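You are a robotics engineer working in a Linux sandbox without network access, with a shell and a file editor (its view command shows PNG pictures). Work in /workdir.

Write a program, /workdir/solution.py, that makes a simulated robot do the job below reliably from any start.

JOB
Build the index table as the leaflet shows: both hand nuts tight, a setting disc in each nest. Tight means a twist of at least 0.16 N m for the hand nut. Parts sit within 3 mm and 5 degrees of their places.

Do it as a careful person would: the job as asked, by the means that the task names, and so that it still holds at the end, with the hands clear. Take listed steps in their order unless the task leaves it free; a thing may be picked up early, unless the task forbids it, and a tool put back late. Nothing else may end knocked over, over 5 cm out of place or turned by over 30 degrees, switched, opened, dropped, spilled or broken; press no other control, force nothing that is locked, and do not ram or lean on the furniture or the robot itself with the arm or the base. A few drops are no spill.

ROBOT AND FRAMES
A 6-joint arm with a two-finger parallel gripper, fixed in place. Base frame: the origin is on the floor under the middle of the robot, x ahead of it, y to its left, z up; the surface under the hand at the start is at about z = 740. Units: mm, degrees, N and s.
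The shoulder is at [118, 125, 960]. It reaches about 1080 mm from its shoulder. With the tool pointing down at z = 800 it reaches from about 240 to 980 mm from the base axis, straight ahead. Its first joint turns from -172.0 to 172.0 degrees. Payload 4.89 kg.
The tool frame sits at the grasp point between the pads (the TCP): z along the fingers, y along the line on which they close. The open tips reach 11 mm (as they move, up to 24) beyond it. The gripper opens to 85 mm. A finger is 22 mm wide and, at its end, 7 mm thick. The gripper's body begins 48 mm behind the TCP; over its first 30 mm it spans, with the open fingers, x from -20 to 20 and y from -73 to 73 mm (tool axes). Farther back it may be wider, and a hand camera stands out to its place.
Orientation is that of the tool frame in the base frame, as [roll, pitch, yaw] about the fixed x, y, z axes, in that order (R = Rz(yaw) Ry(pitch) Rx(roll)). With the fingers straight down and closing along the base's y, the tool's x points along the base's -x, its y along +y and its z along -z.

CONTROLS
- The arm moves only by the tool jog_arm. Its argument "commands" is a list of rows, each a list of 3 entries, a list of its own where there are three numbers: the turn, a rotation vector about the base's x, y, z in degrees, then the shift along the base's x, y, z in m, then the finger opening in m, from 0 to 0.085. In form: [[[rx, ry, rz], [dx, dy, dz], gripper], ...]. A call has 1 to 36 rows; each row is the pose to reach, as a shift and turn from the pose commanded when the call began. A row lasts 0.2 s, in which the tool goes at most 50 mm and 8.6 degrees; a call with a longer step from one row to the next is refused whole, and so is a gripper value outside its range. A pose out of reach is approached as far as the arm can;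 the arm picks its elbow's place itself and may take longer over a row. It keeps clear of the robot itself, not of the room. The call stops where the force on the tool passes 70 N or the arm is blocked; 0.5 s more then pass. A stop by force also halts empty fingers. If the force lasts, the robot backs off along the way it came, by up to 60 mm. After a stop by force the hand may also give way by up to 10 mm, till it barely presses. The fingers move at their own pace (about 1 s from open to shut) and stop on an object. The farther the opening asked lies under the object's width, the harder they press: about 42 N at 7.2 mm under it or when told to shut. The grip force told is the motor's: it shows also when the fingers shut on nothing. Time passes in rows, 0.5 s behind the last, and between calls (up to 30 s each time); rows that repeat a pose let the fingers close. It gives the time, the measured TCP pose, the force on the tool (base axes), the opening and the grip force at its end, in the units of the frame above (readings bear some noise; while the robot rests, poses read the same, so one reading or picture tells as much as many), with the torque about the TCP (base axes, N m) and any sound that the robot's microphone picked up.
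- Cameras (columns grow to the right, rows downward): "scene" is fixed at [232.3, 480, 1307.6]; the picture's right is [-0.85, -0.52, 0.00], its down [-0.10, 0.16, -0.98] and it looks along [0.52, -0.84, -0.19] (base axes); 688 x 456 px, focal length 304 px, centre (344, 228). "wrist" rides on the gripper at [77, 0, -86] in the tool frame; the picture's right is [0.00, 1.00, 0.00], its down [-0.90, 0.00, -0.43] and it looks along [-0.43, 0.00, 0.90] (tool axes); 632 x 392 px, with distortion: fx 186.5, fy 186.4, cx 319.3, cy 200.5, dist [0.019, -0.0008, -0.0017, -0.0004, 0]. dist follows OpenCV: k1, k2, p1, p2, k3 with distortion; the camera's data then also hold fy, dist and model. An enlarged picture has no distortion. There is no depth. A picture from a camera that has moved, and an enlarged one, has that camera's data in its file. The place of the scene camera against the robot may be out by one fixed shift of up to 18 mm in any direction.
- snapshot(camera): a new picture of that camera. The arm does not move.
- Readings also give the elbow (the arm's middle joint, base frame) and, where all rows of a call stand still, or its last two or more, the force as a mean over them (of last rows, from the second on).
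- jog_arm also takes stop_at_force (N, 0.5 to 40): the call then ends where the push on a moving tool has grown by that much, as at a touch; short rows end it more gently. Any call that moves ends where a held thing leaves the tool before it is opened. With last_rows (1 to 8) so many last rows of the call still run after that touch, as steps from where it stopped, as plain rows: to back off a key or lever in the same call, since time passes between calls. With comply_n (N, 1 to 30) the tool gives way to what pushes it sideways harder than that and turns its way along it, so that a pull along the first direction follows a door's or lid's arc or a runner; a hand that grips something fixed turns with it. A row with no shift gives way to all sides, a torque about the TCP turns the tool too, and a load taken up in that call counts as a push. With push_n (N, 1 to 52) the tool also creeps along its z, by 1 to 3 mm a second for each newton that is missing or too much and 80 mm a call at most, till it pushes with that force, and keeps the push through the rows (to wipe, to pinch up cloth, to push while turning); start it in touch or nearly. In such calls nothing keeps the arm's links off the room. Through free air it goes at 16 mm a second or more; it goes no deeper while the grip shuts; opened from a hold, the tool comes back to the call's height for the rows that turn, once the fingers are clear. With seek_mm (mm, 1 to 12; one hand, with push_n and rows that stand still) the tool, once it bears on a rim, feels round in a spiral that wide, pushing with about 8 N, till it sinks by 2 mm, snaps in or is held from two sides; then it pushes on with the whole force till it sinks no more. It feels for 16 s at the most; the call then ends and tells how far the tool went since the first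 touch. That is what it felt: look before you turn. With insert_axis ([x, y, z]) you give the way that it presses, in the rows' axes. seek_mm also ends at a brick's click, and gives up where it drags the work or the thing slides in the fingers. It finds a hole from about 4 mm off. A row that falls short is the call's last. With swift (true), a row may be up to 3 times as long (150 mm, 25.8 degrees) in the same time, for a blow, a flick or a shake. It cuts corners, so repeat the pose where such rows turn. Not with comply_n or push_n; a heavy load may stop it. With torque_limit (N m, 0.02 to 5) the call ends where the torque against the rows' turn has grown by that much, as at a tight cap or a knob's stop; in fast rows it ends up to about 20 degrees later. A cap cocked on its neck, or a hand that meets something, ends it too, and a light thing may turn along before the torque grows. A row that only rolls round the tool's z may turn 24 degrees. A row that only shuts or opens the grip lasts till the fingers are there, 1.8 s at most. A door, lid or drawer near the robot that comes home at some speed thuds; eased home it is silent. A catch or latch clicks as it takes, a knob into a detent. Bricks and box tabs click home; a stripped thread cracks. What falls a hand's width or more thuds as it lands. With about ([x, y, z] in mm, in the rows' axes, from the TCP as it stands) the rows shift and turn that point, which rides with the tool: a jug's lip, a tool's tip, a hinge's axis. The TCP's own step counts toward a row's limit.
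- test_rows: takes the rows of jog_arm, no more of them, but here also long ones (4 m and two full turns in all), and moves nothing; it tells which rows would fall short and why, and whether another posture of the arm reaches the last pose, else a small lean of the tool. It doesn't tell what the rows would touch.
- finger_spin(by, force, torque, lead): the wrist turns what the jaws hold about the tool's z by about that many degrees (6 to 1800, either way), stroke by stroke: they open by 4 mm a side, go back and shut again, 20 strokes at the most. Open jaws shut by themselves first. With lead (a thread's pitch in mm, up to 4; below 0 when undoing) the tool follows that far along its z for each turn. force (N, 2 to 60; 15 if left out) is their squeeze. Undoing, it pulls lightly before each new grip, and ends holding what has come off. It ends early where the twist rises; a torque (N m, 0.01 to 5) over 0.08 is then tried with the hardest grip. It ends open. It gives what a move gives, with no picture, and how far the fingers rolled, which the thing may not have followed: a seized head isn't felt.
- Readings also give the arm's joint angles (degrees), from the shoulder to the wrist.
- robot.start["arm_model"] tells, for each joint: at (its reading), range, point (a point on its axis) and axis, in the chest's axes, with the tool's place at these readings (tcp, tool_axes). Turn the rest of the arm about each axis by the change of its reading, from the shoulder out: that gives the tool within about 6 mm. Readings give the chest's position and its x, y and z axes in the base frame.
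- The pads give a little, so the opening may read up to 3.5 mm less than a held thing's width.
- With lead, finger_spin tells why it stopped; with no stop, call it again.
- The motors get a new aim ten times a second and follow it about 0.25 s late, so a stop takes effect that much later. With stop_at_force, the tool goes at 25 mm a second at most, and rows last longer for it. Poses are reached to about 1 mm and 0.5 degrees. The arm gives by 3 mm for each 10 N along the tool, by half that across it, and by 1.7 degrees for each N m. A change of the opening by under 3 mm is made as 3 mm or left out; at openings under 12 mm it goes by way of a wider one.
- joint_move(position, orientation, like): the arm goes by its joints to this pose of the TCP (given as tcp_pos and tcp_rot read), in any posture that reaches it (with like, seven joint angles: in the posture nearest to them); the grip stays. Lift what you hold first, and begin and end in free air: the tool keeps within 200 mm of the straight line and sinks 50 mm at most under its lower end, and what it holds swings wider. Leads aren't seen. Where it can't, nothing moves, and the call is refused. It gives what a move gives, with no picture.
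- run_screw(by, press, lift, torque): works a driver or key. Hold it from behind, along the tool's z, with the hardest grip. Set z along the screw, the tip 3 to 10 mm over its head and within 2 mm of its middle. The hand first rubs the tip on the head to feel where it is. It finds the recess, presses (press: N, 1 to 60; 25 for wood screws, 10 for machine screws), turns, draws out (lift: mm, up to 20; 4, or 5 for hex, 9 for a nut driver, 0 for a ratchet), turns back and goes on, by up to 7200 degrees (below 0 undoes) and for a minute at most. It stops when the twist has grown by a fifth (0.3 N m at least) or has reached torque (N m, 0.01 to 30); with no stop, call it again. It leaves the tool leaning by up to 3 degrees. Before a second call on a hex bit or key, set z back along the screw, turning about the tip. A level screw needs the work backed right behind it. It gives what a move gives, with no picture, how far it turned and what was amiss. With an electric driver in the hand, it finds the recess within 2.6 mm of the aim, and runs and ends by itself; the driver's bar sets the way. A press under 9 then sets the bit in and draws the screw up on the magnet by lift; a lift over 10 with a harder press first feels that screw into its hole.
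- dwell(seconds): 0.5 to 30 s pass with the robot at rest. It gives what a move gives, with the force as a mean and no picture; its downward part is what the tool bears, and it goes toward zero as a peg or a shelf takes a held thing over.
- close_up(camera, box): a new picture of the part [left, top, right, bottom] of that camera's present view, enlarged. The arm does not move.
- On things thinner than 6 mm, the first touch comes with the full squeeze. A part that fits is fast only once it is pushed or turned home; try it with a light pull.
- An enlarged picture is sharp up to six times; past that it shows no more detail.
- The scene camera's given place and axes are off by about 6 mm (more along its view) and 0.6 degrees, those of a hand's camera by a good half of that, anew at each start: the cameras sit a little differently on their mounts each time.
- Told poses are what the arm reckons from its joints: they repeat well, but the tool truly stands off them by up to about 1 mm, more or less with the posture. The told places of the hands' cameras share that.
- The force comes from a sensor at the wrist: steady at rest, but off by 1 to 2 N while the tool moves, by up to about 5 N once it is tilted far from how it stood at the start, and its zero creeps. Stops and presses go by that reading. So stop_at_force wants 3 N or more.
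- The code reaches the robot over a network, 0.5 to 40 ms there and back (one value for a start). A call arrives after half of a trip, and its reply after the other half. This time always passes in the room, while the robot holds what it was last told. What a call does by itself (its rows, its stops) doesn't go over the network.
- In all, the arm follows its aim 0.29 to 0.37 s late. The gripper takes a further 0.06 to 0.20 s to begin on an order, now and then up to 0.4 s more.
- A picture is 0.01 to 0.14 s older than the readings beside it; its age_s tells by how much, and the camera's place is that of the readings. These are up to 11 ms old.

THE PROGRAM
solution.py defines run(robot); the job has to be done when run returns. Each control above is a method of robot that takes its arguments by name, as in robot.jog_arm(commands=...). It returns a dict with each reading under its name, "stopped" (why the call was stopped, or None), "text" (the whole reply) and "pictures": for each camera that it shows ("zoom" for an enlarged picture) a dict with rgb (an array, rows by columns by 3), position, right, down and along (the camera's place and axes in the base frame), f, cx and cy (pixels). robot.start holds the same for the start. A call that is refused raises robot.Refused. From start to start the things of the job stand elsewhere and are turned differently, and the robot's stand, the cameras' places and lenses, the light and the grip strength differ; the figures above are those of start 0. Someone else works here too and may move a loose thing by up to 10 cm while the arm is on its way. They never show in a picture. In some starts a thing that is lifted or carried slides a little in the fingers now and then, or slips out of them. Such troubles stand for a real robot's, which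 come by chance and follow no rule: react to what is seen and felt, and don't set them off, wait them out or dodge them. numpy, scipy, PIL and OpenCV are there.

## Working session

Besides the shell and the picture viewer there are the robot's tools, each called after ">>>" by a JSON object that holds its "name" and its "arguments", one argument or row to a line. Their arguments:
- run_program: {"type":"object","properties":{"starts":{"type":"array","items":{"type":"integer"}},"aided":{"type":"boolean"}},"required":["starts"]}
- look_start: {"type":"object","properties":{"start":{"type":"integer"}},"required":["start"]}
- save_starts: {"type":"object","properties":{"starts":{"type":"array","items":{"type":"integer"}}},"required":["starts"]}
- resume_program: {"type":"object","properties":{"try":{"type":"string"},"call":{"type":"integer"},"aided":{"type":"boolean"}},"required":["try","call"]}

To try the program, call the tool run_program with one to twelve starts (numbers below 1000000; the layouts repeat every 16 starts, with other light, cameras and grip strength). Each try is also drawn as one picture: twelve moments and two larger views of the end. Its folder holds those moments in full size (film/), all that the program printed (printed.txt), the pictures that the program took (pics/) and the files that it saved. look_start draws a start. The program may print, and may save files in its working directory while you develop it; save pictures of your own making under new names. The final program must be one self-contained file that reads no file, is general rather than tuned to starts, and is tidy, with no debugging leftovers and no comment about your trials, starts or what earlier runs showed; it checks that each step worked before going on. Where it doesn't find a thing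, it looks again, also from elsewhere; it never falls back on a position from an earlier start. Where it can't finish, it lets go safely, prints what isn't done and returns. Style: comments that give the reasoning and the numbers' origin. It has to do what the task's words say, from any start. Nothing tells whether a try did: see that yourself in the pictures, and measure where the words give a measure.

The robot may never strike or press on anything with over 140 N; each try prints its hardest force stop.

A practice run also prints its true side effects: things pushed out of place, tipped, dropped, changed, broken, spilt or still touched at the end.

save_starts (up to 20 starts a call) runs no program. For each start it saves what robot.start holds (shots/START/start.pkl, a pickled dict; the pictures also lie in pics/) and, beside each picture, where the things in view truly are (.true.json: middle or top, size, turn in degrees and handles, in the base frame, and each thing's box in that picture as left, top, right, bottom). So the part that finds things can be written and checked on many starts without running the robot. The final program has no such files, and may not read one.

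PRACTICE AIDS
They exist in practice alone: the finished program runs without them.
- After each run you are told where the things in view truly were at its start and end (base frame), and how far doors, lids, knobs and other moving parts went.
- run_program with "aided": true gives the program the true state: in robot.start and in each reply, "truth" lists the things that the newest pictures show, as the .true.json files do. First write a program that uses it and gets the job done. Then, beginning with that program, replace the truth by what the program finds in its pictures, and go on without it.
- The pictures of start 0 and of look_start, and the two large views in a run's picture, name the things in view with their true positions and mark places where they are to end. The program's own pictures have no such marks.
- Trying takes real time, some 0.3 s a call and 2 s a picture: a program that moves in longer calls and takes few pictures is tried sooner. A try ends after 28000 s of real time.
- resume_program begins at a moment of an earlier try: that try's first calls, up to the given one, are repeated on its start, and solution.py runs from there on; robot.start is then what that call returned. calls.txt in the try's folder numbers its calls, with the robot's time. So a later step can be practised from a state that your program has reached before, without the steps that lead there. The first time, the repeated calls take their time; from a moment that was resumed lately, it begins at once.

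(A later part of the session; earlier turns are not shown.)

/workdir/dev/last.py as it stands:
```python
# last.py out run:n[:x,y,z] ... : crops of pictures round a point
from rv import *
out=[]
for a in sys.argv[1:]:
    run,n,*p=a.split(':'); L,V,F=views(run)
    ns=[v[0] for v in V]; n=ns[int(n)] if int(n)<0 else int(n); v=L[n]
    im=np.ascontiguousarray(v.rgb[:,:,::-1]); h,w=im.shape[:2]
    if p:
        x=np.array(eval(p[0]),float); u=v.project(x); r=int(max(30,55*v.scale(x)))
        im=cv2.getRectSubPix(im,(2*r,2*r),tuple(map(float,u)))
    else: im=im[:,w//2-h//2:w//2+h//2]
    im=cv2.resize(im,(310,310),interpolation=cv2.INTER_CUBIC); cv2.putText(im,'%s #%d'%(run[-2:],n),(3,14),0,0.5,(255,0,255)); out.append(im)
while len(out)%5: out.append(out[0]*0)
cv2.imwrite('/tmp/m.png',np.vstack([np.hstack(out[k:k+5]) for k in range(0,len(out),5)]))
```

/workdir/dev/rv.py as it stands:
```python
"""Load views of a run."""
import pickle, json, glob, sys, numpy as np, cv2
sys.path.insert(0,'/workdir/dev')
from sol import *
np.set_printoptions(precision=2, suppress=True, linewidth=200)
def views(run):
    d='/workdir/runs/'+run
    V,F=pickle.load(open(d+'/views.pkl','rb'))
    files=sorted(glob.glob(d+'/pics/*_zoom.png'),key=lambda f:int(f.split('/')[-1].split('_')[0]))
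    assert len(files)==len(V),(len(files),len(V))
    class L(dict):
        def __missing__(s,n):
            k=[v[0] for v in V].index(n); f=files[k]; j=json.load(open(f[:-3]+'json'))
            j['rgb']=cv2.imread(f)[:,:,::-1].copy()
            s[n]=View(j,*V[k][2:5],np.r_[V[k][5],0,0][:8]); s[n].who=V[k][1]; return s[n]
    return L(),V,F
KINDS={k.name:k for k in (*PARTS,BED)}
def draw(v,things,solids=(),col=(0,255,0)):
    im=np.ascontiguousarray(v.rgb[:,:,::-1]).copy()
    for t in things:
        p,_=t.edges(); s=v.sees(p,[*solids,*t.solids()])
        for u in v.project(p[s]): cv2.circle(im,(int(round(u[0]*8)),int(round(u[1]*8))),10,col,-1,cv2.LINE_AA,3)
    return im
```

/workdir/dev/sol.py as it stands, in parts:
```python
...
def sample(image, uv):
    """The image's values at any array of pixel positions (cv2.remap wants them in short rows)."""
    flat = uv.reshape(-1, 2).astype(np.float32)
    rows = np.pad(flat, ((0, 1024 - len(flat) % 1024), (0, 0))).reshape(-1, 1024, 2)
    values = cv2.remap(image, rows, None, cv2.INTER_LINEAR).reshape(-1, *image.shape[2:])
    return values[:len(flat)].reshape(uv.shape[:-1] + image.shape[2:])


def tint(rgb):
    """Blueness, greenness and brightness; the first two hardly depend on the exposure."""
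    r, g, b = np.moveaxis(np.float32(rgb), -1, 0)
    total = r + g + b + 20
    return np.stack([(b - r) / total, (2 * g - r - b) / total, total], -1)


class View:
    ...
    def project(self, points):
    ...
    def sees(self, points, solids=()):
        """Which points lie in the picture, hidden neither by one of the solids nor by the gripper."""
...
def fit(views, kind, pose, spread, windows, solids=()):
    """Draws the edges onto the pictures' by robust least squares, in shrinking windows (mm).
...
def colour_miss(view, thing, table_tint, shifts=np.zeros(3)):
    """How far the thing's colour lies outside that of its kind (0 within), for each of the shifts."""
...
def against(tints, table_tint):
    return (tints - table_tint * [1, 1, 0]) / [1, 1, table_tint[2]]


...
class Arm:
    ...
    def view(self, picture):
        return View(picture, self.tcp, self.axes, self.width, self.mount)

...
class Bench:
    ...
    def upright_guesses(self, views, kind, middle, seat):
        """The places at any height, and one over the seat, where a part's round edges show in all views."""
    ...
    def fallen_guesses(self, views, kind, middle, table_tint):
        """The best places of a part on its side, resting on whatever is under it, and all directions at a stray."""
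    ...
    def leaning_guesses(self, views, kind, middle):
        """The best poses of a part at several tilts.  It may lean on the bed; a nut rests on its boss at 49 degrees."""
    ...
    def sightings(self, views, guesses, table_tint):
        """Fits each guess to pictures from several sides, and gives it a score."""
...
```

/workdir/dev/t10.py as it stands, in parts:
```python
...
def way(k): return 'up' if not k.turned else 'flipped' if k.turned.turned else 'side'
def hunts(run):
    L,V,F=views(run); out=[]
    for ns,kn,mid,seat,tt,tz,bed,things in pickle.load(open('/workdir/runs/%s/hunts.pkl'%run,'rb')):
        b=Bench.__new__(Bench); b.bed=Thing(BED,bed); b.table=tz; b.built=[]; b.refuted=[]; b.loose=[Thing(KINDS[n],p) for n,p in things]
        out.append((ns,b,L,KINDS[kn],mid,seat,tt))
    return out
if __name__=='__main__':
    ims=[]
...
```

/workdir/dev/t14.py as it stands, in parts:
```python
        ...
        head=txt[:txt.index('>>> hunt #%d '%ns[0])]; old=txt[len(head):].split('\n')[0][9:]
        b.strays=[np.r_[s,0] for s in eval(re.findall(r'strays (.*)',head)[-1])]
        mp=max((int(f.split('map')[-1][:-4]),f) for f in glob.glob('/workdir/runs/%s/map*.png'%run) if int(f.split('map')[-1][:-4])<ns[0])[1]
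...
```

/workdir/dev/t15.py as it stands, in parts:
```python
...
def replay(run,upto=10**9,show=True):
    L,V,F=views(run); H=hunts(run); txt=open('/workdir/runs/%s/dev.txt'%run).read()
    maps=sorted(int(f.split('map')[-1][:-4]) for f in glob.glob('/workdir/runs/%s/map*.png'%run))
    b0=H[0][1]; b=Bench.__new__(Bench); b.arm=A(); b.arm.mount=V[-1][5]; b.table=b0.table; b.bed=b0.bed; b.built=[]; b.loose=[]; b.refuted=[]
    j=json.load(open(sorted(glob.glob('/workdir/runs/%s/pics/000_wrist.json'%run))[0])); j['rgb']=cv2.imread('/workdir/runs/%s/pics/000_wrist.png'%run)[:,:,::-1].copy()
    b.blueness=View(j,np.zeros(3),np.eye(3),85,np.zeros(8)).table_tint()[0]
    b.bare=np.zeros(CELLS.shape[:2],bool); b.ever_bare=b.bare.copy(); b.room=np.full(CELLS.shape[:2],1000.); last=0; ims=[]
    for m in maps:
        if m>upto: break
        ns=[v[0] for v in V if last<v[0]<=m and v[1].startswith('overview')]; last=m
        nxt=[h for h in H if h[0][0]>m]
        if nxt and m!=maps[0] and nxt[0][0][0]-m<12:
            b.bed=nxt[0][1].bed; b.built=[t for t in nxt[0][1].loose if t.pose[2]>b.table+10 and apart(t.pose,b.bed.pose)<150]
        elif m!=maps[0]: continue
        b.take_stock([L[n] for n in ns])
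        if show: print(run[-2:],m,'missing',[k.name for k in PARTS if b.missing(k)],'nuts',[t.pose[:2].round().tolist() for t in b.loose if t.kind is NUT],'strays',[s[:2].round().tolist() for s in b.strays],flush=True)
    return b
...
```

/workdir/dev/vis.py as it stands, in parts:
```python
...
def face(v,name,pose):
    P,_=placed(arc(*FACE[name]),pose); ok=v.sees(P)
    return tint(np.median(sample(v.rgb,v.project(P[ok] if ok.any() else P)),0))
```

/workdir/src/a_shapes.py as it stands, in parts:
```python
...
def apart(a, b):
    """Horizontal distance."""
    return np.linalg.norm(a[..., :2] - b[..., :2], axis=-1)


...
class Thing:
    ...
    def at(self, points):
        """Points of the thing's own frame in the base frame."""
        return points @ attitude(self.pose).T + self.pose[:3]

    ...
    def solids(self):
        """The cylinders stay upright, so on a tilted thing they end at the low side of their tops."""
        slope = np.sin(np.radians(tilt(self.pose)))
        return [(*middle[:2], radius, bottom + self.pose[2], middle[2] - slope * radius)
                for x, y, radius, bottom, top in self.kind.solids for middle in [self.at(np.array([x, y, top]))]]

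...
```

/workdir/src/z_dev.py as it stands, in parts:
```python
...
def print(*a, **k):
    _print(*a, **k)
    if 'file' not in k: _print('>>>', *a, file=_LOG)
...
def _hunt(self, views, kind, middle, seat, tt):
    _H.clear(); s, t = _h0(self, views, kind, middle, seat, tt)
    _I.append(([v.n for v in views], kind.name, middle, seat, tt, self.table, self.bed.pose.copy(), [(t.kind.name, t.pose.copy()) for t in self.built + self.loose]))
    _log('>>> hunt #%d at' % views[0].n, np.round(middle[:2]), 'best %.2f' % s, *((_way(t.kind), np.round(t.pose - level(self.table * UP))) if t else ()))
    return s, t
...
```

```bash
cd /workdir; for s in 20 38 22; do echo == $s; awk '/^#/{n=$1} /^>>>/{print n, $0}' runs/035_start$s/dev.txt | cut -c1-130 | sed -E 's/ +/ /g' | head -70; done
```

```text
== 20
#68 >>> driver wheel: injected drop at 111 mm
#90 >>> driver wheel: the driver wheel isn't where it was
#112 >>> driver wheel: the driver wheel isn't where it was
#132 >>> hunt #127 at [ 316. -553.] best 0.75 up [ 320. -554. 9. 112. -4. -10.]
#188 >>> toothed pulley: injected drop at 60 mm
#218 >>> injected driver turn
#233 >>> hand nut on the driver post: injected drop at 9 mm
#253 >>> hunt #248 at [ 471. -553.] best 0.79 up [ 500. -518. 40. 2. 0. 0.]
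#469 >>> disc nest 1: injected drop at 1 mm
#489 >>> hunt #484 at [ 543. -526.] best 0.30 side [ 635. -545. 1. 131. 0. 0.]
#505 >>> hunt #500 at [ 629. -526.] best 0.29 side [ 765. -562. -1. 226. 0. 0.]
#513 >>> hunt #508 at [ 603. -404.] best 0.30 side [ 626. -453. 14. 13. 0. 0.]
#521 >>> hunt #516 at [ 403. -627.] best 0.31 side [ 445. -640. 4. 49. 0. 0.]
#529 >>> hunt #524 at [ 788. -143.] best 0.43 up [ 787. -143. -0. 0. 0. 0.]
#536 >>> hunt #531 at [ 346. -1003.] best 0.39 side [ 348. -1019. 2. 326. 0. 0.]
#552 >>> hunt #547 at [ 570. -575.] best 0.30 side [ 636. -549. -1. 120. 0. 0.]
#560 >>> hunt #555 at [ 436. -455.] best 0.28 side [ 406. -507. -0. 311. 0. 0.]
#568 >>> hunt #563 at [ 339. -244.] best 0.14 side [ 347. -230. 1. 157. 0. 0.]
#576 >>> hunt #571 at [715. -35.] best 0.44 up [716. -35. -0. 0. 0. 0.]
#619 >>> hunt #614 at [ 592. -472.] best 0.36 side [ 565. -561. 10. 287. 0. 0.]
#635 >>> hunt #630 at [ 630. -526.] best 0.32 side [ 765. -563. -4. 46. 0. 0.]
#643 >>> hunt #638 at [ 603. -403.] best 0.30 side [ 622. -440. 12. 23. 0. 0.]
#651 >>> hunt #646 at [ 403. -627.] best 0.28 side [ 430. -629. 13. 48. 0. 0.]
#659 >>> hunt #654 at [ 788. -143.] best 0.55 up [716. -35. 0. 0. 0. 0.]
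#667 >>> hunt #662 at [717. -35.] best 0.42 up [716. -35. -0. 0. 0. 0.]
#683 >>> hunt #678 at [ 571. -575.] best 0.31 side [ 523. -593. -2. 318. 0. 0.]
#691 >>> hunt #686 at [ 436. -455.] best 0.38 up [ 554. -535. 48. 0. 0. 0.]
#728 >>> hunt #723 at [ 537. -422.] best 0.33 side [ 607. -539. 2. 136. 0. 0.]
#744 >>> hunt #739 at [ 603. -403.] best 0.29 side [ 620. -439. 19. 24. 0. 0.]
#752 >>> hunt #747 at [ 629. -526.] best 0.29 side [ 765. -562. -1. 226. 0. 0.]
#760 >>> hunt #755 at [ 403. -627.] best 0.31 side [ 443. -638. 12. 228. 0. 0.]
#768 >>> hunt #763 at [ 502. -915.] best 0.30 side [ 436. -835. -1. 45. 0. 0.]
#784 >>> hunt #779 at [ 436. -455.] best 0.39 up [ 550. -534. 54. 0. -22. -23.]
#792 >>> hunt #787 at [ 570. -575.] best 0.27 side [ 591. -602. 0. 311. 0. 0.]
#800 >>> hunt #795 at [715. -35.] best 0.42 up [716. -36. -0. 0. 0. 0.]
#815 >>> disc nest 3: injected drop at 33 mm
#835 >>> hunt #830 at [ 537. -423.] best 0.59 up [ 569. -356. 11. 0. -18. 16.]
#871 >>> disc nest 4: the disc nest isn't where it was
#892 >>> hunt #887 at [ 573. -350.] best 0.33 up [ 575. -400. 36. 0. 46. -21.]
#900 >>> hunt #895 at [ 488. -477.] best 0.43 flipped [ 492. -483. 65. 0. 11. 9.]
#916 >>> hunt #911 at [ 603. -403.] best 0.62 up [ 592. -484. 50. 0. -38. 0.]
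#918 >>> disc nest 4: the disc nest isn't where it was
#937 >>> hunt #932 at [ 592. -484.] best 0.39 up [ 492. -484. 70. 0. 9. 9.]
#945 >>> hunt #940 at [ 488. -477.] best 0.42 flipped [ 493. -483. 65. 0. 11. 9.]
#961 >>> hunt #956 at [ 632. -521.] best 0.37 flipped [ 493. -483. 65. 0. 10. 5.]
#969 >>> hunt #964 at [ 603. -403.] best 0.46 up [ 592. -484. 50. 0. -38. 0.]
#977 >>> hunt #972 at [ 403. -627.] best 0.29 side [ 443. -638. 11. 227. 0. 0.]
#985 >>> hunt #980 at [ 355. -994.] best 0.38 side [ 362. -992. 2. 204. 0. 0.]
#987 >>> disc nest 4: the disc nest isn't where it was
#1006 >>> hunt #1001 at [ 592. -484.] best 0.35 up [ 492. -484. 71. 0. 10. 9.]
#1014 >>> hunt #1009 at [ 488. -477.] best 0.42 flipped [ 493. -483. 65. 0. 10. 7.]
#1030 >>> hunt #1025 at [ 631. -524.] best 0.37 flipped [ 493. -482. 66. 0. 14. 6.]
#1038 >>> hunt #1033 at [ 603. -403.] best 0.46 flipped [ 491. -482. 66. 0. 15. 10.]
#1046 >>> hunt #1041 at [ 403. -627.] best 0.30 side [ 384. -585. 11. 228. 0. 0.]
#1054 >>> hunt #1049 at [ 504. -916.] best 0.37 side [ 368. -998. -1. 297. 0. 0.]
#1062 >>> hunt #1057 at [ 351. -998.] best 0.36 side [ 366. -997. 2. 311. 0. 0.]
#1075 >>> disc nest 4: the disc nest isn't where it was
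#1178 >>> setting disc 4: injected drop at 9 mm
#1198 >>> hunt #1193 at [ 488. -477.] best 0.55 side [ 492. -414. 14. 131. 0. 0.]
#1206 >>> hunt #1201 at [ 412. -463.] best 0.41 up [ 422. -473. 4. 0. 0. 0.]
#1208 >>> setting disc 4: the setting disc isn't where it was
#1228 >>> hunt #1223 at [ 492. -414.] best 0.37 side [ 453. -470. 15. 143. 0. 0.]
#1236 >>> hunt #1231 at [ 488. -477.] best 0.38 up [ 424. -475. 10. 0. -20. -22.]
#1244 >>> hunt #1239 at [ 413. -463.] best 0.43 up [ 422. -474. 11. 0. 0. 0.]
#1260 >>> hunt #1255 at [ 413. -463.] best 0.39 side [ 433. -490. -1. 143. 0. 0.]
#1268 >>> hunt #1263 at [ 603. -403.] best 0.65 side [ 612. -503. 13. 158. 0. 0.]
#1270 >>> setting disc 4: the setting disc isn't where it was
#1289 >>> hunt #1284 at [ 612. -503.] best 0.64 side [ 612. -445. 15. 22. 0. 0.]
#1291 >>> setting disc 4: the setting disc isn't where it was
#1312 >>> hunt #1307 at [ 612. -445.] best 0.36 side [ 609. -509. 15. 154. 0. 0.]
== 38
#72 >>> star wheel: injected drop at 74 mm
#90 >>> hunt #85 at [ 520. -492.] best 0.25 up [ 476. -605. 13. 35. 0. 0.]
#98 >>> hunt #93 at [ 507. -648.] best 0.73 up [ 484. -629. 26. 57. 21. 4.]
#134 >>> toothed pulley: injected drop at 4 mm
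#152 >>> hunt #147 at [ 464. -531.] best 0.66 up [ 418. -517. 42. 0. 0. 0.]
#189 >>> injected driver turn
#204 >>> hand nut on the driver post: injected drop at 31 mm
#347 >>> hand nut on the star post: injected drop at 113 mm
#365 >>> hunt #360 at [ 471. -494.] best 0.43 side [ 559. -557. 3. 121. 0. 0.]
#373 >>> hunt #368 at [ 542. -460.] best 0.43 side [ 557. -549. 18. 119. 0. 0.]
#389 >>> hunt #384 at [ 392. -599.] best 0.44 side [ 435. -624. 10. 226. 0. 0.]
#397 >>> hunt #392 at [ 633. -508.] best 0.37 side [ 566. -558. 4. 134. 0. 0.]
#405 >>> hunt #400 at [ 611. -395.] best 0.24 up [ 560. -357. 10. 2. 0. 0.]
#413 >>> hunt #408 at [837. -10.] best 0.22 side [765. -61. 10. 61. 0. 0.]
#429 >>> hunt #424 at [ 440. -431.] best 0.24 side [ 415. -474. 0. 133. 0. 0.]
#437 >>> hunt #432 at [ 563. -563.] best 0.30 side [ 563. -561. 4. 133. 0. 0.]
#445 >>> hunt #440 at [ 369. -284.] best 0.11 up [ 474. -347. 90. 19. 0. 0.]
#445 >>> Not done (no hand nut was found): hand nut on the star post, disc nest 1, disc nest 2, disc nest 3, disc nest 4, setting 
== 22
#93 >>> injected driver turn
#103 >>> hand nut on the driver post: the hand nut isn't where it was
#247 >>> hand nut on the star post: injected drop at 2 mm
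#262 >>> hand nut on the star post: the hand nut lies out of reach
#279 >>> hunt #274 at [ 401. -1043.] best 0.39 up [ 425. -1023. -1. 26. 0. 0.]
#287 >>> hunt #282 at [ 542. -460.] best 0.89 up [ 497. -483. 64. 5. 0. 0.]
#415 >>> disc nest 3: injected drop at 54 mm
#471 >>> setting disc 1: injected drop at 48 mm
#528 >>> setting disc 2: injected drop at 111 mm
#592 >>> setting disc 4: injected drop at 98 mm
#609 >>> hunt #604 at [ 443. -521.] best 0.39 up [ 382. -600. 12. 0. 20. -20.]
#617 >>> hunt #612 at [ 491. -458.] best 0.43 up [ 542. -410. 82. 0. 0. 0.]
#625 >>> hunt #620 at [ 369. -612.] best 0.48 up [ 382. -600. 13. 0. 22. -23.]
#687 >>> All steps are done.
```

```bash
cd /workdir; grep -n "stock missing" runs/035_start20/dev.txt | sed -E 's/\[\(.*\)\] strays/ strays/' | cut -c1-200 | head -14; grep "locate.*disc nest" runs/035_start20/dev.txt | cut -c1-110 | head -30; cd dev; python3 - <<'E'
from rv import *
L,V,F=views('035_start20'); print([(v[0],v[1]) for v in V if v[0]<30])
E
python3 last.py 035_start20:524:787,-143,750 035_start20:526:787,-143,750 035_start20:528:787,-143,750 035_start20:571:716,-35,750 035_start20:573:716,-35,750 035_start20:484:543,-526,810 035_start20:486:543,-526,810  035_start20:488:543,-526,810 035_start20:1193:422,-474,760 035_start20:1195:422,-474,760 035_start38:360:390,-535,770 035_start38:362:390,-535,770 035_start38:364:390,-535,770 035_start38:384:390,-535,770 035_start38:386:390,-535,770
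```

```text
22:   stock missing ['disc nest']  strays [[716.0, -34.0], [787.0, -142.0]]
32:   stock missing []  strays []
101:   stock missing []  strays []
130:   stock missing ['disc nest']  strays [[934.0, -372.0]]
160:   stock missing ['driver wheel']  strays []
260:   stock missing []  strays []
326:   stock missing ['hand nut']  strays []
620:   stock missing ['disc nest']  strays []
638:   stock missing ['disc nest']  strays [[324.0, -1029.0], [346.0, -1003.0], [629.0, -526.0], [788.0, -143.0]]
691:   stock missing ['disc nest']  strays [[339.0, -244.0], [715.0, -35.0]]
774:   stock missing ['disc nest']  strays []
792:   stock missing ['disc nest']  strays [[324.0, -1029.0], [350.0, -999.0], [630.0, -526.0], [717.0, -35.0], [788.0, -143.0]]
846:   stock missing ['disc nest']  strays []
904:   stock missing ['disc nest']  strays []
   locate sight disc nest q=0.69 x [ 421.98 -367.01  740.32    0.      0.      0.  ] d [1.29 1.08 0.   0.  ]
   locate sight disc nest q=0.42 x [ 420.74 -365.3   740.32    0.      0.      0.  ] d [0.04 2.79 0.   0.  ]
   locate pick disc nest q=0.71 x [ 422.1  -367.29  740.32    0.      0.      0.  ] d [ 0.12 -0.29  0.    0.  
   locate sight disc nest q=0.66 x [ 933.81 -372.05  740.32    0.      0.      0.  ] d [1.49 0.68 0.   0.  ]
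   locate sight disc nest q=0.44 x [ 935.83 -372.39  740.32    0.      0.      0.  ] d [3.52 0.34 0.   0.  ]
   locate pick disc nest q=0.69 x [ 933.93 -372.2   740.32    0.      0.      0.  ] d [ 0.13 -0.15  0.    0.  
   locate sight disc nest q=0.67 x [ 869.77 -342.08  740.32   -0.      0.      0.  ] d [-0.39  0.19  0.    0. 
   locate sight disc nest q=0.44 x [ 868.12 -340.73  740.32   -0.      0.      0.  ] d [-2.04  1.53  0.    0. 
   locate pick disc nest q=0.75 x [ 870.02 -342.4   740.32   -0.      0.      0.  ] d [ 0.25 -0.33  0.    0.  
   locate check_grip disc nest q=0.73 x [ 542.24 -526.46  827.33  -60.     -0.1    -0.  ] d [-0.06 -0.15  0.  
   locate inspect disc nest q=0.73 x [ 542.84 -525.93  805.32    0.      0.      0.  ] d [0.14 0.16 0.   0.  ]
   locate inspect disc nest q=0.69 x [ 542.73 -526.06  805.32    0.      0.      0.  ] d [0.03 0.02 0.   0.  ]
   locate sight disc nest q=0.69 x [ 786.73 -143.3   740.32    0.      0.      0.  ] d [-0.23  0.19  0.    0. 
   locate sight disc nest q=0.43 x [ 784.81 -142.63  740.32    0.      0.      0.  ] d [-2.15  0.86  0.    0. 
   locate pick disc nest q=0.77 x [ 786.77 -143.55  740.32    0.      0.      0.  ] d [ 0.04 -0.25  0.    0.  
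   locate check_grip disc nest q=0.72 x [ 591.39 -471.95  827.62   14.8    -0.07    0.21] d [-0.76  0.02  0.  
   locate inspect disc nest q=0.72 x [ 592.   -471.67  805.32    0.      0.      0.  ] d [ 0.19 -0.04  0.    0
   locate inspect disc nest q=0.65 x [ 542.78 -525.95  805.32    0.      0.      0.  ] d [0.23 0.27 0.   0.  ]
   locate inspect disc nest q=0.70 x [ 592.08 -471.67  805.32    0.      0.      0.  ] d [ 0.27 -0.05  0.    0
   locate sight disc nest q=0.64 x [716.04 -35.65 740.32   0.     0.     0.  ] d [0.13 0.04 0.   0.  ]
   locate sight disc nest q=0.42 x [714.05 -34.87 740.32   0.     0.     0.  ] d [-1.85  0.81  0.    0.  ]
   locate pick disc nest q=0.71 x [716.18 -35.58 740.32   0.     0.     0.  ] d [0.15 0.07 0.   0.  ]
   locate sight disc nest q=0.43 x [ 568.81 -356.53  751.37    0.    -17.54   16.08] d [ 0.27 -0.33  0.    0. 
   locate sight disc nest q=0.37 x [ 569.18 -357.22  751.37    0.    -17.54   16.08] d [ 0.64 -1.02  0.    0. 
   locate inspect disc nest q=0.73 x [ 542.49 -525.92  805.32    0.      0.      0.  ] d [-0.05  0.3   0.    0
   locate inspect disc nest q=0.71 x [ 591.96 -471.53  805.32    0.      0.      0.  ] d [0.15 0.09 0.   0.  ]
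   locate sight disc nest q=0.69 x [ 724.82 -322.18  740.32    0.01    0.      0.  ] d [-0.28  0.11  0.    0. 
   locate sight disc nest q=0.42 x [ 723.06 -321.    740.32    0.01    0.      0.  ] d [-2.04  1.29  0.    0. 
   locate pick disc nest q=0.78 x [ 724.52 -322.1   740.32    0.01    0.      0.  ] d [-0.3   0.08  0.    0.  
   locate check_grip disc nest q=0.67 x [ 537.29 -423.25  827.12  -14.79   -0.16   -0.12] d [ 0.4  -0.82  0.  
[(2, 'overview<begin'), (4, 'overview<begin'), (6, 'overview<begin'), (8, 'overview<begin'), (10, 'calibrate<begin'), (12, 'calibrate<begin'), (14, 'calibrate<begin'), (16, 'calibrate<begin'), (18, 'calibrate<begin'), (20, 'calibrate<begin'), (23, 'overview<begin'), (25, 'overview<begin'), (27, 'overview<begin'), (29, 'overview<begin')]
```

View /tmp/m.png

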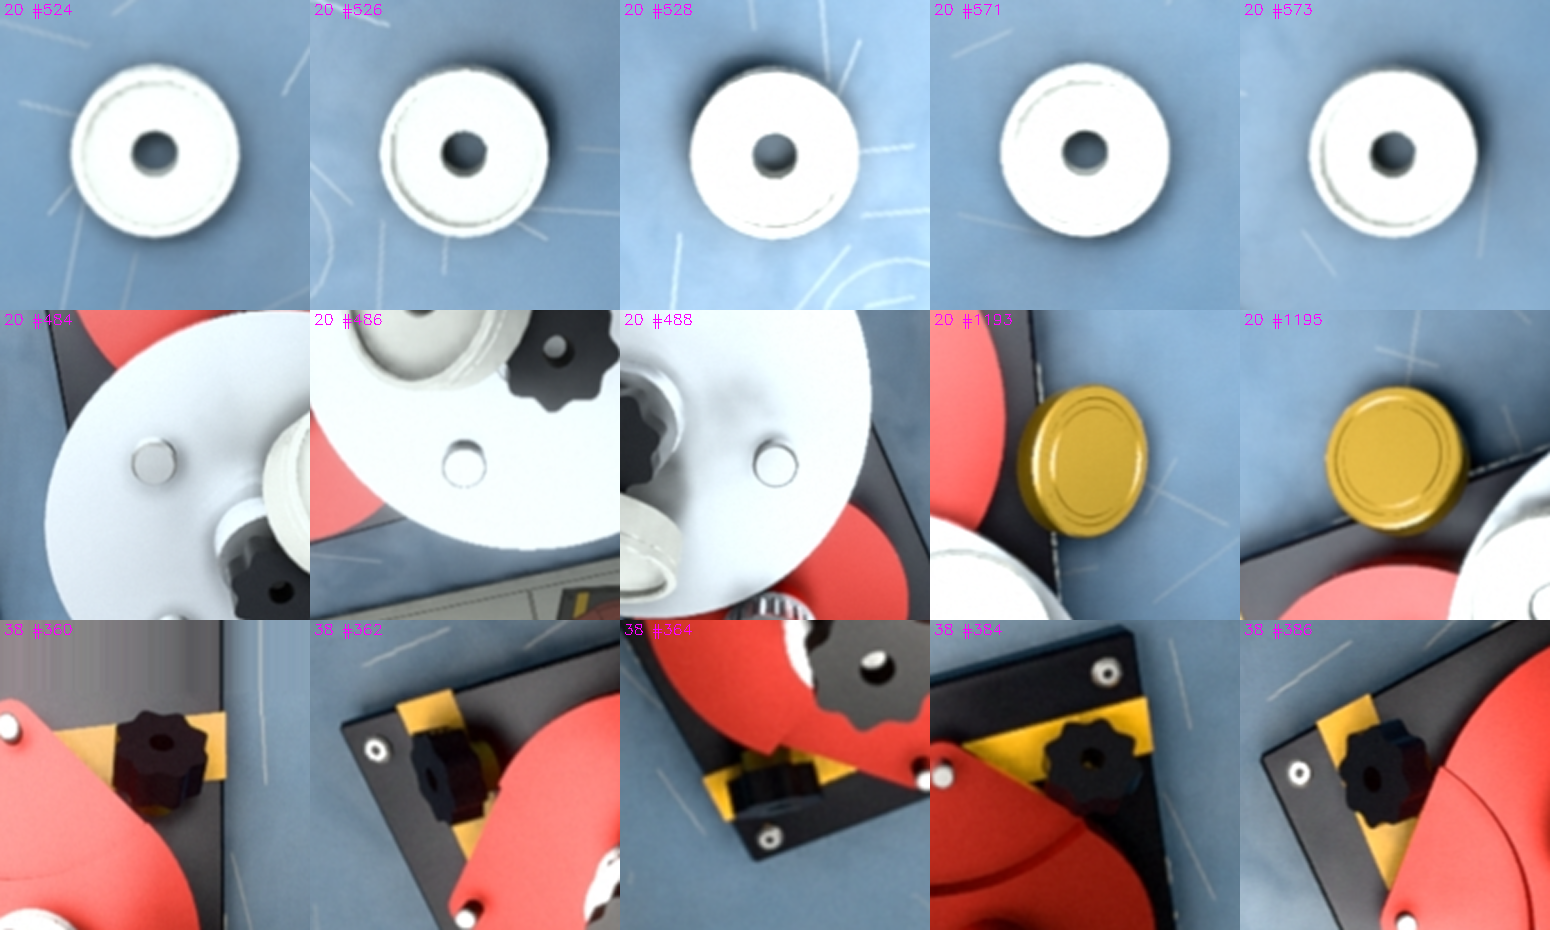

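```bash
cd /workdir/dev; cat > t16.py <<'E'
from t10 import *
import re,time
def setup(run,n0):
    txt=open('/workdir/runs/%s/dev.txt'%run).read()
    ns,b,L,kind,mid,seat,tt=[h for h in hunts(run) if h[0][0]==n0][0]
    head=txt[:txt.index('>>> hunt #%d '%ns[0])]
    b.strays=[np.r_[s,0] for s in eval(re.findall(r'strays (.*)',head)[-1])]
    mp=max((int(f.split('map')[-1][:-4]),f) for f in glob.glob('/workdir/runs/%s/map*.png'%run) if int(f.split('map')[-1][:-4])<ns[0])[1]
    im=cv2.imread(mp); hull=np.zeros(im.shape[:2],np.uint8); cv2.fillConvexPoly(hull,cv2.convexHull(cv2.findNonZero(im[...,0].copy())),1); b.ground=(hull>0)&(im[...,2]==0)
    b.room=im[...,1]-20.*(im[...,2]>0)
    return b,[L[n] for n in ns],kind,mid,seat,tt
if __name__=='__main__':
  for a in sys.argv[1:]:
    run,n0,true=a.split(':'); true=np.array(eval(true),float); b,vs,kind,mid,seat,tt=setup(run,int(n0))
    g=list(b.upright_guesses(vs,kind,mid,seat)); n=len(g); print(a,'upright guesses near',[(k,p[:3].round().tolist()) for k,(w,p) in enumerate(g) if apart(p,true)<20])
    g+=b.fallen_guesses(vs,kind.on_side,mid,tt); print('side near',[(k,p[:4].round().tolist()) for k,(w,p) in enumerate(g[n:]) if apart(p,true)<20][:4])
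    f=sorted(b.sightings(vs,g,tt),key=lambda f:-f[0])
    for k,(s,t) in enumerate(f):
        if k<4 or (apart(t.middle,true)<15 and k<25): print('  ',k,'%.2f'%s,way(t.kind),t.pose.round(),'%.3f'%min(colour_miss(v,t,tt) for v in vs))
    f=sorted(b.sightings(vs,b.leaning_guesses(vs,kind,true),tt),key=lambda f:-f[0])
    for s,t in f[:3]: print('  lean %.2f'%s,t.pose.round(),'%.3f'%min(colour_miss(v,t,tt) for v in vs))
E
python3 t16.py 035_start20:1193:422,-474,758 035_start20:1201:422,-474,758 035_start20:524:787,-143,748 > /tmp/a.txt 2>&1 & python3 t16.py 035_start38:360:390,-535,770 035_start38:384:390,-535,770  035_start22:604:382,-600,758; wait; cat /tmp/a.txt
```

```text
035_start38:360:390,-535,770 upright guesses near [(10, [388.0, -526.0, 759.0]), (11, [386.0, -526.0, 759.0]), (16, [397.0, -529.0, 795.0]), (17, [394.0, -527.0, 795.0])]
side near []
   0 0.43 side [ 559. -557.  743.  121.    0.    0.] 0.000
   1 0.36 side [ 552. -556.  755.  118.    0.    0.] 0.000
   2 0.36 side [ 363. -520.  742.  133.    0.    0.] 0.000
   3 0.36 side [ 552. -564.  741.  131.    0.    0.] 0.000
   18 -0.01 up [ 396. -528.  797.   39.    0.    0.] 0.000
   21 -0.12 up [ 399. -529.  797.   38.   -3.   -8.] 0.000
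   23 -0.15 flipped [ 394. -525.  797.   -4.    0.    0.] 0.000
  lean 0.19 [ 396. -533.  759.    9.    5.  -27.] 0.000
  lean -0.22 [ 393. -531.  755.   12.   15.  -19.] 0.056
  lean -0.31 [ 392. -533.  752.   13.    8.  -15.] 0.067
035_start38:384:390,-535,770 upright guesses near [(6, [384.0, -538.0, 756.0]), (7, [383.0, -538.0, 756.0])]
side near []
   0 0.44 side [ 435. -624.  750.  226.    0.    0.] 0.000
   1 0.39 side [ 370. -516.  754.  133.    0.    0.] 0.000
   2 0.38 side [ 382. -568.  758.  223.    0.    0.] 0.000
   3 0.37 side [ 423. -612.  751.  225.    0.    0.] 0.000
   5 0.36 up [ 384. -538.  754.    9.    0.    0.] 0.000
   14 0.22 up [ 382. -537.  754.   12.    1.    4.] 0.000
  lean 0.68 [ 396. -530.  763.   11.   27.  -41.] 0.001
  lean 0.68 [ 396. -530.  763.   10.   26.  -41.] 0.001
  lean 0.67 [ 396. -530.  763.   11.   27.  -41.] 0.001
035_start22:604:382,-600,758 upright guesses near [(0, [382.0, -601.0, 747.0]), (2, [383.0, -596.0, 756.0]), (8, [378.0, -606.0, 741.0])]
side near [(12, [368.0, -596.0, 741.0, 0.0]), (13, [371.0, -596.0, 741.0, 12.0]), (14, [376.0, -601.0, 741.0, 24.0]), (15, [378.0, -606.0, 741.0, 36.0])]
   0 0.37 up [ 531. -509.  829.    0.    0.    0.] 0.000
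   1 0.35 up [ 536. -510.  823.    0.   -2.   -6.] 0.000
   2 0.30 up [ 380. -602.  746.    0.    0.    0.] 0.000
   3 0.30 up [ 380. -603.  747.    0.    0.    0.] 0.000
   8 0.23 side [ 379. -603.  742.   40.    0.    0.] 0.000
   9 0.23 up [ 382. -597.  754.    0.    0.    0.] 0.000
   10 0.22 up [ 382. -601.  748.    0.    8.  -11.] 0.000
   11 0.21 side [ 376. -607.  740.   61.    0.    0.] 0.000
   12 0.20 up [ 382. -601.  746.    0.    4.   -8.] 0.000
   14 0.18 side [ 370. -598.  740.  157.    0.    0.] 0.000
   15 0.18 up [ 384. -598.  751.    0.    5.   -8.] 0.000
   17 0.16 side [ 378. -601.  738.   71.    0.    0.] 0.000
   18 0.16 side [ 376. -601.  743.   26.    0.    0.] 0.000
   19 0.15 side [ 381. -605.  741.   47.    0.    0.] 0.000
   20 0.14 side [ 371. -597.  739.   12.    0.    0.] 0.000
   21 0.14 side [ 368. -597.  742.   -1.    0.    0.] 0.000
   22 0.14 side [ 369. -597.  741.  167.    0.    0.] 0.000
   23 0.13 side [ 383. -613.  741.  107.    0.    0.] 0.000
   24 0.13 side [ 382. -611.  741.   85.    0.    0.] 0.000
  lean 0.34 [ 383. -600.  752.    0.   17.  -18.] 0.000
  lean 0.33 [ 383. -600.  752.    0.   18.  -18.] 0.000
  lean 0.27 [ 384. -600.  750.    0.    9.  -18.] 0.000
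035_start20:1193:422,-474,758 upright guesses near [(0, [421.0, -473.0, 746.0]), (1, [423.0, -471.0, 758.0]), (8, [425.0, -470.0, 767.0])]
side near [(12, [410.0, -477.0, 740.0, 0.0]), (14, [405.0, -464.0, 740.0, 24.0]), (15, [405.0, -469.0, 740.0, 36.0]), (16, [405.0, -474.0, 740.0, 48.0])]
   0 0.55 side [ 492. -414.  754.  131.    0.    0.] 0.000
   1 0.35 up [ 533. -424.  822.    0.    0.    0.] 0.000
   2 0.34 up [ 422. -473.  750.    0.    0.    0.] 0.000
   3 0.32 side [ 602. -546.  741.  131.    0.    0.] 0.000
   5 0.29 up [ 423. -471.  758.    0.    0.    0.] 0.000
   8 0.27 up [ 423. -475.  748.    0.  -10.   -7.] 0.000
   15 0.24 up [ 424. -471.  761.    0.    0.    0.] 0.000
   16 0.23 side [ 412. -476.  740.  170.    0.    0.] 0.000
   21 0.21 side [ 410. -479.  736.    1.    0.    0.] 0.000
  lean 0.37 [ 424. -476.  749.    0.  -15.  -19.] 0.000
  lean 0.37 [ 424. -476.  749.    0.  -15.  -19.] 0.000
  lean 0.36 [ 424. -476.  749.    0.  -16.  -18.] 0.000
035_start20:1201:422,-474,758 upright guesses near [(0, [421.0, -473.0, 749.0]), (1, [420.0, -470.0, 761.0]), (2, [421.0, -471.0, 740.0]), (3, [423.0, -476.0, 740.0]), (4, [422.0, -466.0, 770.0]), (5, [420.0, -466.0, 749.0]), (6, [417.0, -469.0, 770.0]), (7, [427.0, -470.0, 758.0]), (9, [430.0, -475.0, 740.0])]
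side near [(7, [432.0, -488.0, 740.0, 144.0]), (10, [432.0, -486.0, 756.0, 144.0]), (16, [407.0, -476.0, 740.0, 48.0]), (17, [410.0, -478.0, 740.0, 60.0])]
   0 0.41 up [ 422. -473.  744.    0.    0.    0.] 0.000
   1 0.40 up [ 422. -474.  748.    0.    0.    0.] 0.000
   2 0.38 up [ 527. -420.  825.    0.    0.    0.] 0.000
   3 0.37 up [ 425. -476.  749.    0.  -15.  -18.] 0.000
   4 0.37 up [ 422. -473.  751.    0.    0.    0.] 0.000
   6 0.36 up [ 420. -471.  758.    0.    0.    0.] 0.000
   10 0.30 up [ 419. -468.  750.    0.    0.    0.] 0.000
   11 0.30 up [ 426. -470.  758.    0.    0.    0.] 0.000
   13 0.29 up [ 422. -472.  744.    0.    4.   -2.] 0.000
   14 0.28 up [ 420. -473.  755.    0.  -10.    2.] 0.000
   15 0.27 up [ 424. -476.  746.    0.  -12.   -8.] 0.000
  lean 0.40 [ 425. -476.  750.    0.  -13.  -19.] 0.000
  lean 0.39 [ 425. -476.  750.    0.  -13.  -19.] 0.000
  lean 0.39 [ 425. -476.  751.    0.  -13.  -19.] 0.000
035_start20:524:787,-143,748 upright guesses near [(0, [786.0, -143.0, 740.0]), (1, [785.0, -143.0, 740.0]), (4, [783.0, -142.0, 752.0]), (5, [783.0, -142.0, 752.0]), (8, [783.0, -145.0, 761.0]), (9, [783.0, -145.0, 761.0]), (12, [785.0, -140.0, 761.0]), (13, [785.0, -140.0, 761.0])]
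side near [(12, [803.0, -138.0, 740.0, 0.0]), (13, [798.0, -150.0, 740.0, 12.0]), (14, [793.0, -135.0, 740.0, 24.0]), (15, [790.0, -133.0, 740.0, 36.0])]
   0 0.43 up [ 787. -143.  740.    0.    0.    0.] 0.000
   1 0.36 up [717. -40. 746.   0.   0.   0.] 0.000
   2 0.32 up [ 787. -144.  740.    0.   -2.   -4.] 0.000
   3 0.30 up [ 785. -142.  747.    0.    0.    0.] 0.000
   4 0.29 up [ 785. -142.  748.    0.    0.    0.] 0.000
   5 0.26 flipped [ 785. -140.  736.    0.    9.    6.] 0.000
   9 0.20 side [ 794. -134.  738.   48.    0.    0.] 0.000
   10 0.20 up [ 784. -142.  747.    0.   -1.    4.] 0.000
   11 0.20 side [ 792. -136.  741.  204.    0.    0.] 0.000
   12 0.20 side [ 792. -136.  742.   25.    0.    0.] 0.000
   16 0.19 flipped [ 784. -142.  748.    0.    0.    0.] 0.000
   20 0.19 side [ 793. -132.  740.  239.    0.    0.] 0.000
   21 0.18 side [ 794. -133.  739.  228.    0.    0.] 0.000
   22 0.18 side [ 791. -133.  742.   34.    0.    0.] 0.000
   23 0.18 side [ 793. -136.  739.  217.    0.    0.] 0.000
   24 0.18 side [ 797. -149.  742.   14.    0.    0.] 0.000
  lean 0.31 [ 788. -144.  741.    0.   -5.   -8.] 0.000
  lean 0.31 [ 787. -144.  741.    0.   -6.   -4.] 0.000
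  lean 0.31 [ 788. -144.  741.    0.   -6.   -8.] 0.000
```

```bash
cd /workdir/dev; cat > t17.py <<'E'
from t16 import *
def cm(view,thing,tt,solids):
    ring=thing.at(thing.kind.face[:,:3]); seen=view.sees(ring,[*solids,*thing.solids()])
    if seen.mean()<0.25: return np.nan
    rgb=np.median(sample(view.rgb,view.project(ring[seen])),-2)
    c,(lo,hi)=against(tint(rgb),tt),np.transpose(thing.kind.colour)
    return np.abs(c-np.clip(c,lo,hi))@[1,1,.1]
for a in sys.argv[1:]:
    run,n0,true=a.split(':'); true=np.array(eval(true),float); b,vs,kind,mid,seat,tt=setup(run,int(n0)); print(a,kind.name); so=b.solids()
    g=list(b.upright_guesses(vs,kind,mid,seat)); g+=b.fallen_guesses(vs,kind.on_side,mid,tt); g+=b.leaning_guesses(vs,kind,true)
    f=sorted(b.sightings(vs,g,tt),key=lambda f:-f[0]); seen=[]; nt=nf=0
    for s,t in f:
        if any(u.kind is t.kind and np.abs(u.pose-t.pose)[[0,1,2,4,5]].max()<3 for u in seen): continue
        seen.append(t); tr=apart(t.middle,true)<12; nt+=tr; nf+=not tr
        if (tr and nt>4) or (not tr and nf>3): continue
        pv=[fit([v],t.kind,t.pose,[.7,.7,0,0,0,0],(.6,.35,.35),so)[1] for v in vs]
        print('  T' if tr else '   ','%.2f'%s,way(t.kind)[:2],t.pose.round().astype(int).tolist(),'pv',np.round(pv,2),'col',np.round([cm(v,t,tt,so) for v in vs],2))
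E
python3 t17.py 035_start20:1193:422,-474,758 035_start20:1263:422,-474,758 035_start20:524:787,-143,748 035_start20:484:572,-450,825 > /tmp/a.txt 2>&1 & python3 t17.py 035_start38:360:390,-535,770 035_start38:384:390,-535,770  035_start22:604:382,-600,758 035_start22:620:382,-600,758; wait; cat /tmp/a.txt
```

```text
035_start38:360:390,-535,770 hand nut
    0.43 si [559, -557, 743, 121, 0, 0] pv [0.34 0.44 0.49] col [0.1  0.   0.01]
    0.36 si [552, -556, 755, 118, 0, 0] pv [0.35 0.39 0.32] col [0.02 0.   0.  ]
    0.36 si [363, -520, 742, 133, 0, 0] pv [0.44 0.39 0.25] col [0. 0. 0.]
  T 0.19 up [396, -533, 759, 9, 5, -27] pv [0.3  0.42 0.41] col [0.3  0.35 0.  ]
  T -0.01 up [396, -528, 797, 39, 0, 0] pv [0.16 0.25 0.21] col [0.23 0.   0.  ]
  T -0.12 up [399, -529, 797, 38, -3, -8] pv [0.2  0.17 0.28] col [0.23 0.   0.  ]
  T -0.15 fl [394, -525, 797, -4, 0, 0] pv [0.26 0.18 0.25] col [0.39 0.53 0.  ]
035_start38:384:390,-535,770 hand nut
  T 0.68 up [396, -530, 763, 11, 27, -41] pv [0.81 0.79 0.71] col [0.   0.02 0.02]
    0.44 si [435, -624, 750, 226, 0, 0] pv [0.22 0.63 0.66] col [0.   0.04 0.05]
    0.39 si [370, -516, 754, 133, 0, 0] pv [0.37 0.49 0.35] col [0.19 0.   0.17]
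    0.38 si [382, -568, 758, 223, 0, 0] pv [0.41 0.62 0.12] col [0.   0.05 0.11]
  T 0.36 up [384, -538, 754, 9, 0, 0] pv [0.42 0.27 0.28] col [0.   0.02 0.01]
  T 0.33 up [393, -527, 764, 14, 38, -31] pv [0.56 0.42 0.36] col [0.   0.02 0.02]
  T 0.32 up [394, -531, 758, 14, 19, -33] pv [0.47 0.33 0.38] col [0.   0.02 0.03]
035_start22:604:382,-600,758 setting disc
    0.37 up [531, -509, 829, 0, 0, 0] pv [0.3  0.46 0.22] col [0. 0. 0.]
    0.35 up [536, -510, 823, 0, -2, -6] pv [0.31 0.56 0.37] col [0. 0. 0.]
  T 0.34 up [383, -600, 752, 0, 17, -18] pv [0.42 0.54 0.53] col [0. 0. 0.]
  T 0.30 up [380, -602, 746, 0, 0, 0] pv [0.36 0.36 0.33] col [0. 0. 0.]
    0.27 si [432, -561, 784, 39, 0, 0] pv [0.42 0.17 0.3 ] col [0.18 0.   0.23]
  T 0.27 up [384, -600, 750, 0, 9, -18] pv [0.37 0.46 0.41] col [0. 0. 0.]
  T 0.25 up [383, -599, 749, 0, 11, -11] pv [0.33 0.41 0.47] col [0. 0. 0.]
035_start22:620:382,-600,758 setting disc
  T 0.48 up [382, -600, 752, 0, 21, -20] pv [0.69 0.55 0.55] col [0. 0. 0.]
  T 0.47 up [382, -600, 754, 0, 22, -23] pv [0.64 0.5  0.59] col [0. 0. 0.]
  T 0.46 up [380, -603, 749, 0, 0, 0] pv [0.63 0.38 0.34] col [0. 0. 0.]
  T 0.40 up [382, -600, 748, 0, 12, -10] pv [0.6  0.46 0.47] col [0. 0. 0.]
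    0.32 si [378, -563, 759, 40, 0, 0] pv [0.25 0.48 0.21] col [0.   0.06 0.14]
    0.30 si [425, -615, 761, 36, 0, 0] pv [0.21 0.31 0.35] col [0.   0.05 0.06]
    0.26 si [386, -546, 756, 11, 0, 0] pv [0.33 0.25 0.21] col [0.29 0.   0.  ]
035_start20:1193:422,-474,758 setting disc
    0.55 si [492, -414, 754, 131, 0, 0] pv [0.   0.44 0.  ] col [nan nan nan]
  T 0.37 up [424, -476, 749, 0, -15, -19] pv [0.55 0.52 0.48] col [0. 0. 0.]
    0.35 up [533, -424, 822, 0, 0, 0] pv [0.29 0.29 0.33] col [0. 0. 0.]
  T 0.35 up [424, -475, 750, 0, -19, -22] pv [0.49 0.49 0.52] col [0. 0. 0.]
  T 0.34 up [422, -473, 750, 0, 0, 0] pv [0.42 0.37 0.31] col [0. 0. 0.]
    0.32 si [602, -546, 741, 131, 0, 0] pv [0.48 0.22 0.18] col [0.12 0.   0.08]
  T 0.32 up [424, -476, 751, 0, -21, -17] pv [0.47 0.52 0.39] col [0. 0. 0.]
035_start20:1263:422,-474,758 setting disc
    0.65 si [612, -503, 754, 158, 0, 0] pv [0.63 0.   0.56] col [nan nan nan]
    0.42 si [613, -504, 756, 157, 3, -4] pv [0.74 0.   0.5 ] col [0.02  nan 0.01]
  T 0.33 up [424, -476, 752, 0, -18, -21] pv [0.   0.49 0.48] col [nan  0.  0.]
    0.28 up [540, -419, 824, 0, 0, 0] pv [0.3  0.3  0.34] col [0. 0. 0.]
  T 0.24 up [422, -481, 749, 0, -7, -19] pv [0.  0.4 0.3] col [nan  0.  0.]
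  T 0.24 up [424, -476, 748, 0, -13, -14] pv [0.   0.39 0.5 ] col [nan  0.  0.]
  T 0.23 up [426, -474, 752, 0, -31, -13] pv [0.   0.39 0.33] col [nan  0.  0.]
035_start20:524:787,-143,748 disc nest
  T 0.43 up [787, -143, 740, 0, 0, 0] pv [0.46 0.47 0.34] col [0. 0. 0.]
    0.36 up [717, -40, 746, 0, 0, 0] pv [0.49 0.28 0.18] col [0. 0. 0.]
  T 0.32 up [787, -144, 740, 0, -2, -4] pv [0.43 0.56 0.34] col [0. 0. 0.]
  T 0.31 up [788, -144, 741, 0, -5, -8] pv [0.42 0.53 0.34] col [0. 0. 0.]
  T 0.31 up [787, -144, 741, 0, -6, -4] pv [0.41 0.56 0.36] col [0. 0. 0.]
    0.24 up [724, -41, 758, 0, 0, 0] pv [0.15 0.13 0.33] col [0. 0. 0.]
    0.23 up [715, -38, 748, 0, 4, 7] pv [0.4  0.38 0.18] col [0. 0. 0.]
035_start20:484:572,-450,825 disc nest
    0.30 si [635, -545, 741, 131, 0, 0] pv [0.32 0.28 0.23] col [0.  0.2 0. ]
    0.28 si [644, -537, 742, 135, 0, 0] pv [0.34 0.24 0.22] col [0.   0.04 0.  ]
    0.28 si [565, -559, 753, 287, 0, 0] pv [0.18 0.47 0.25] col [0.02 0.   0.  ]
```

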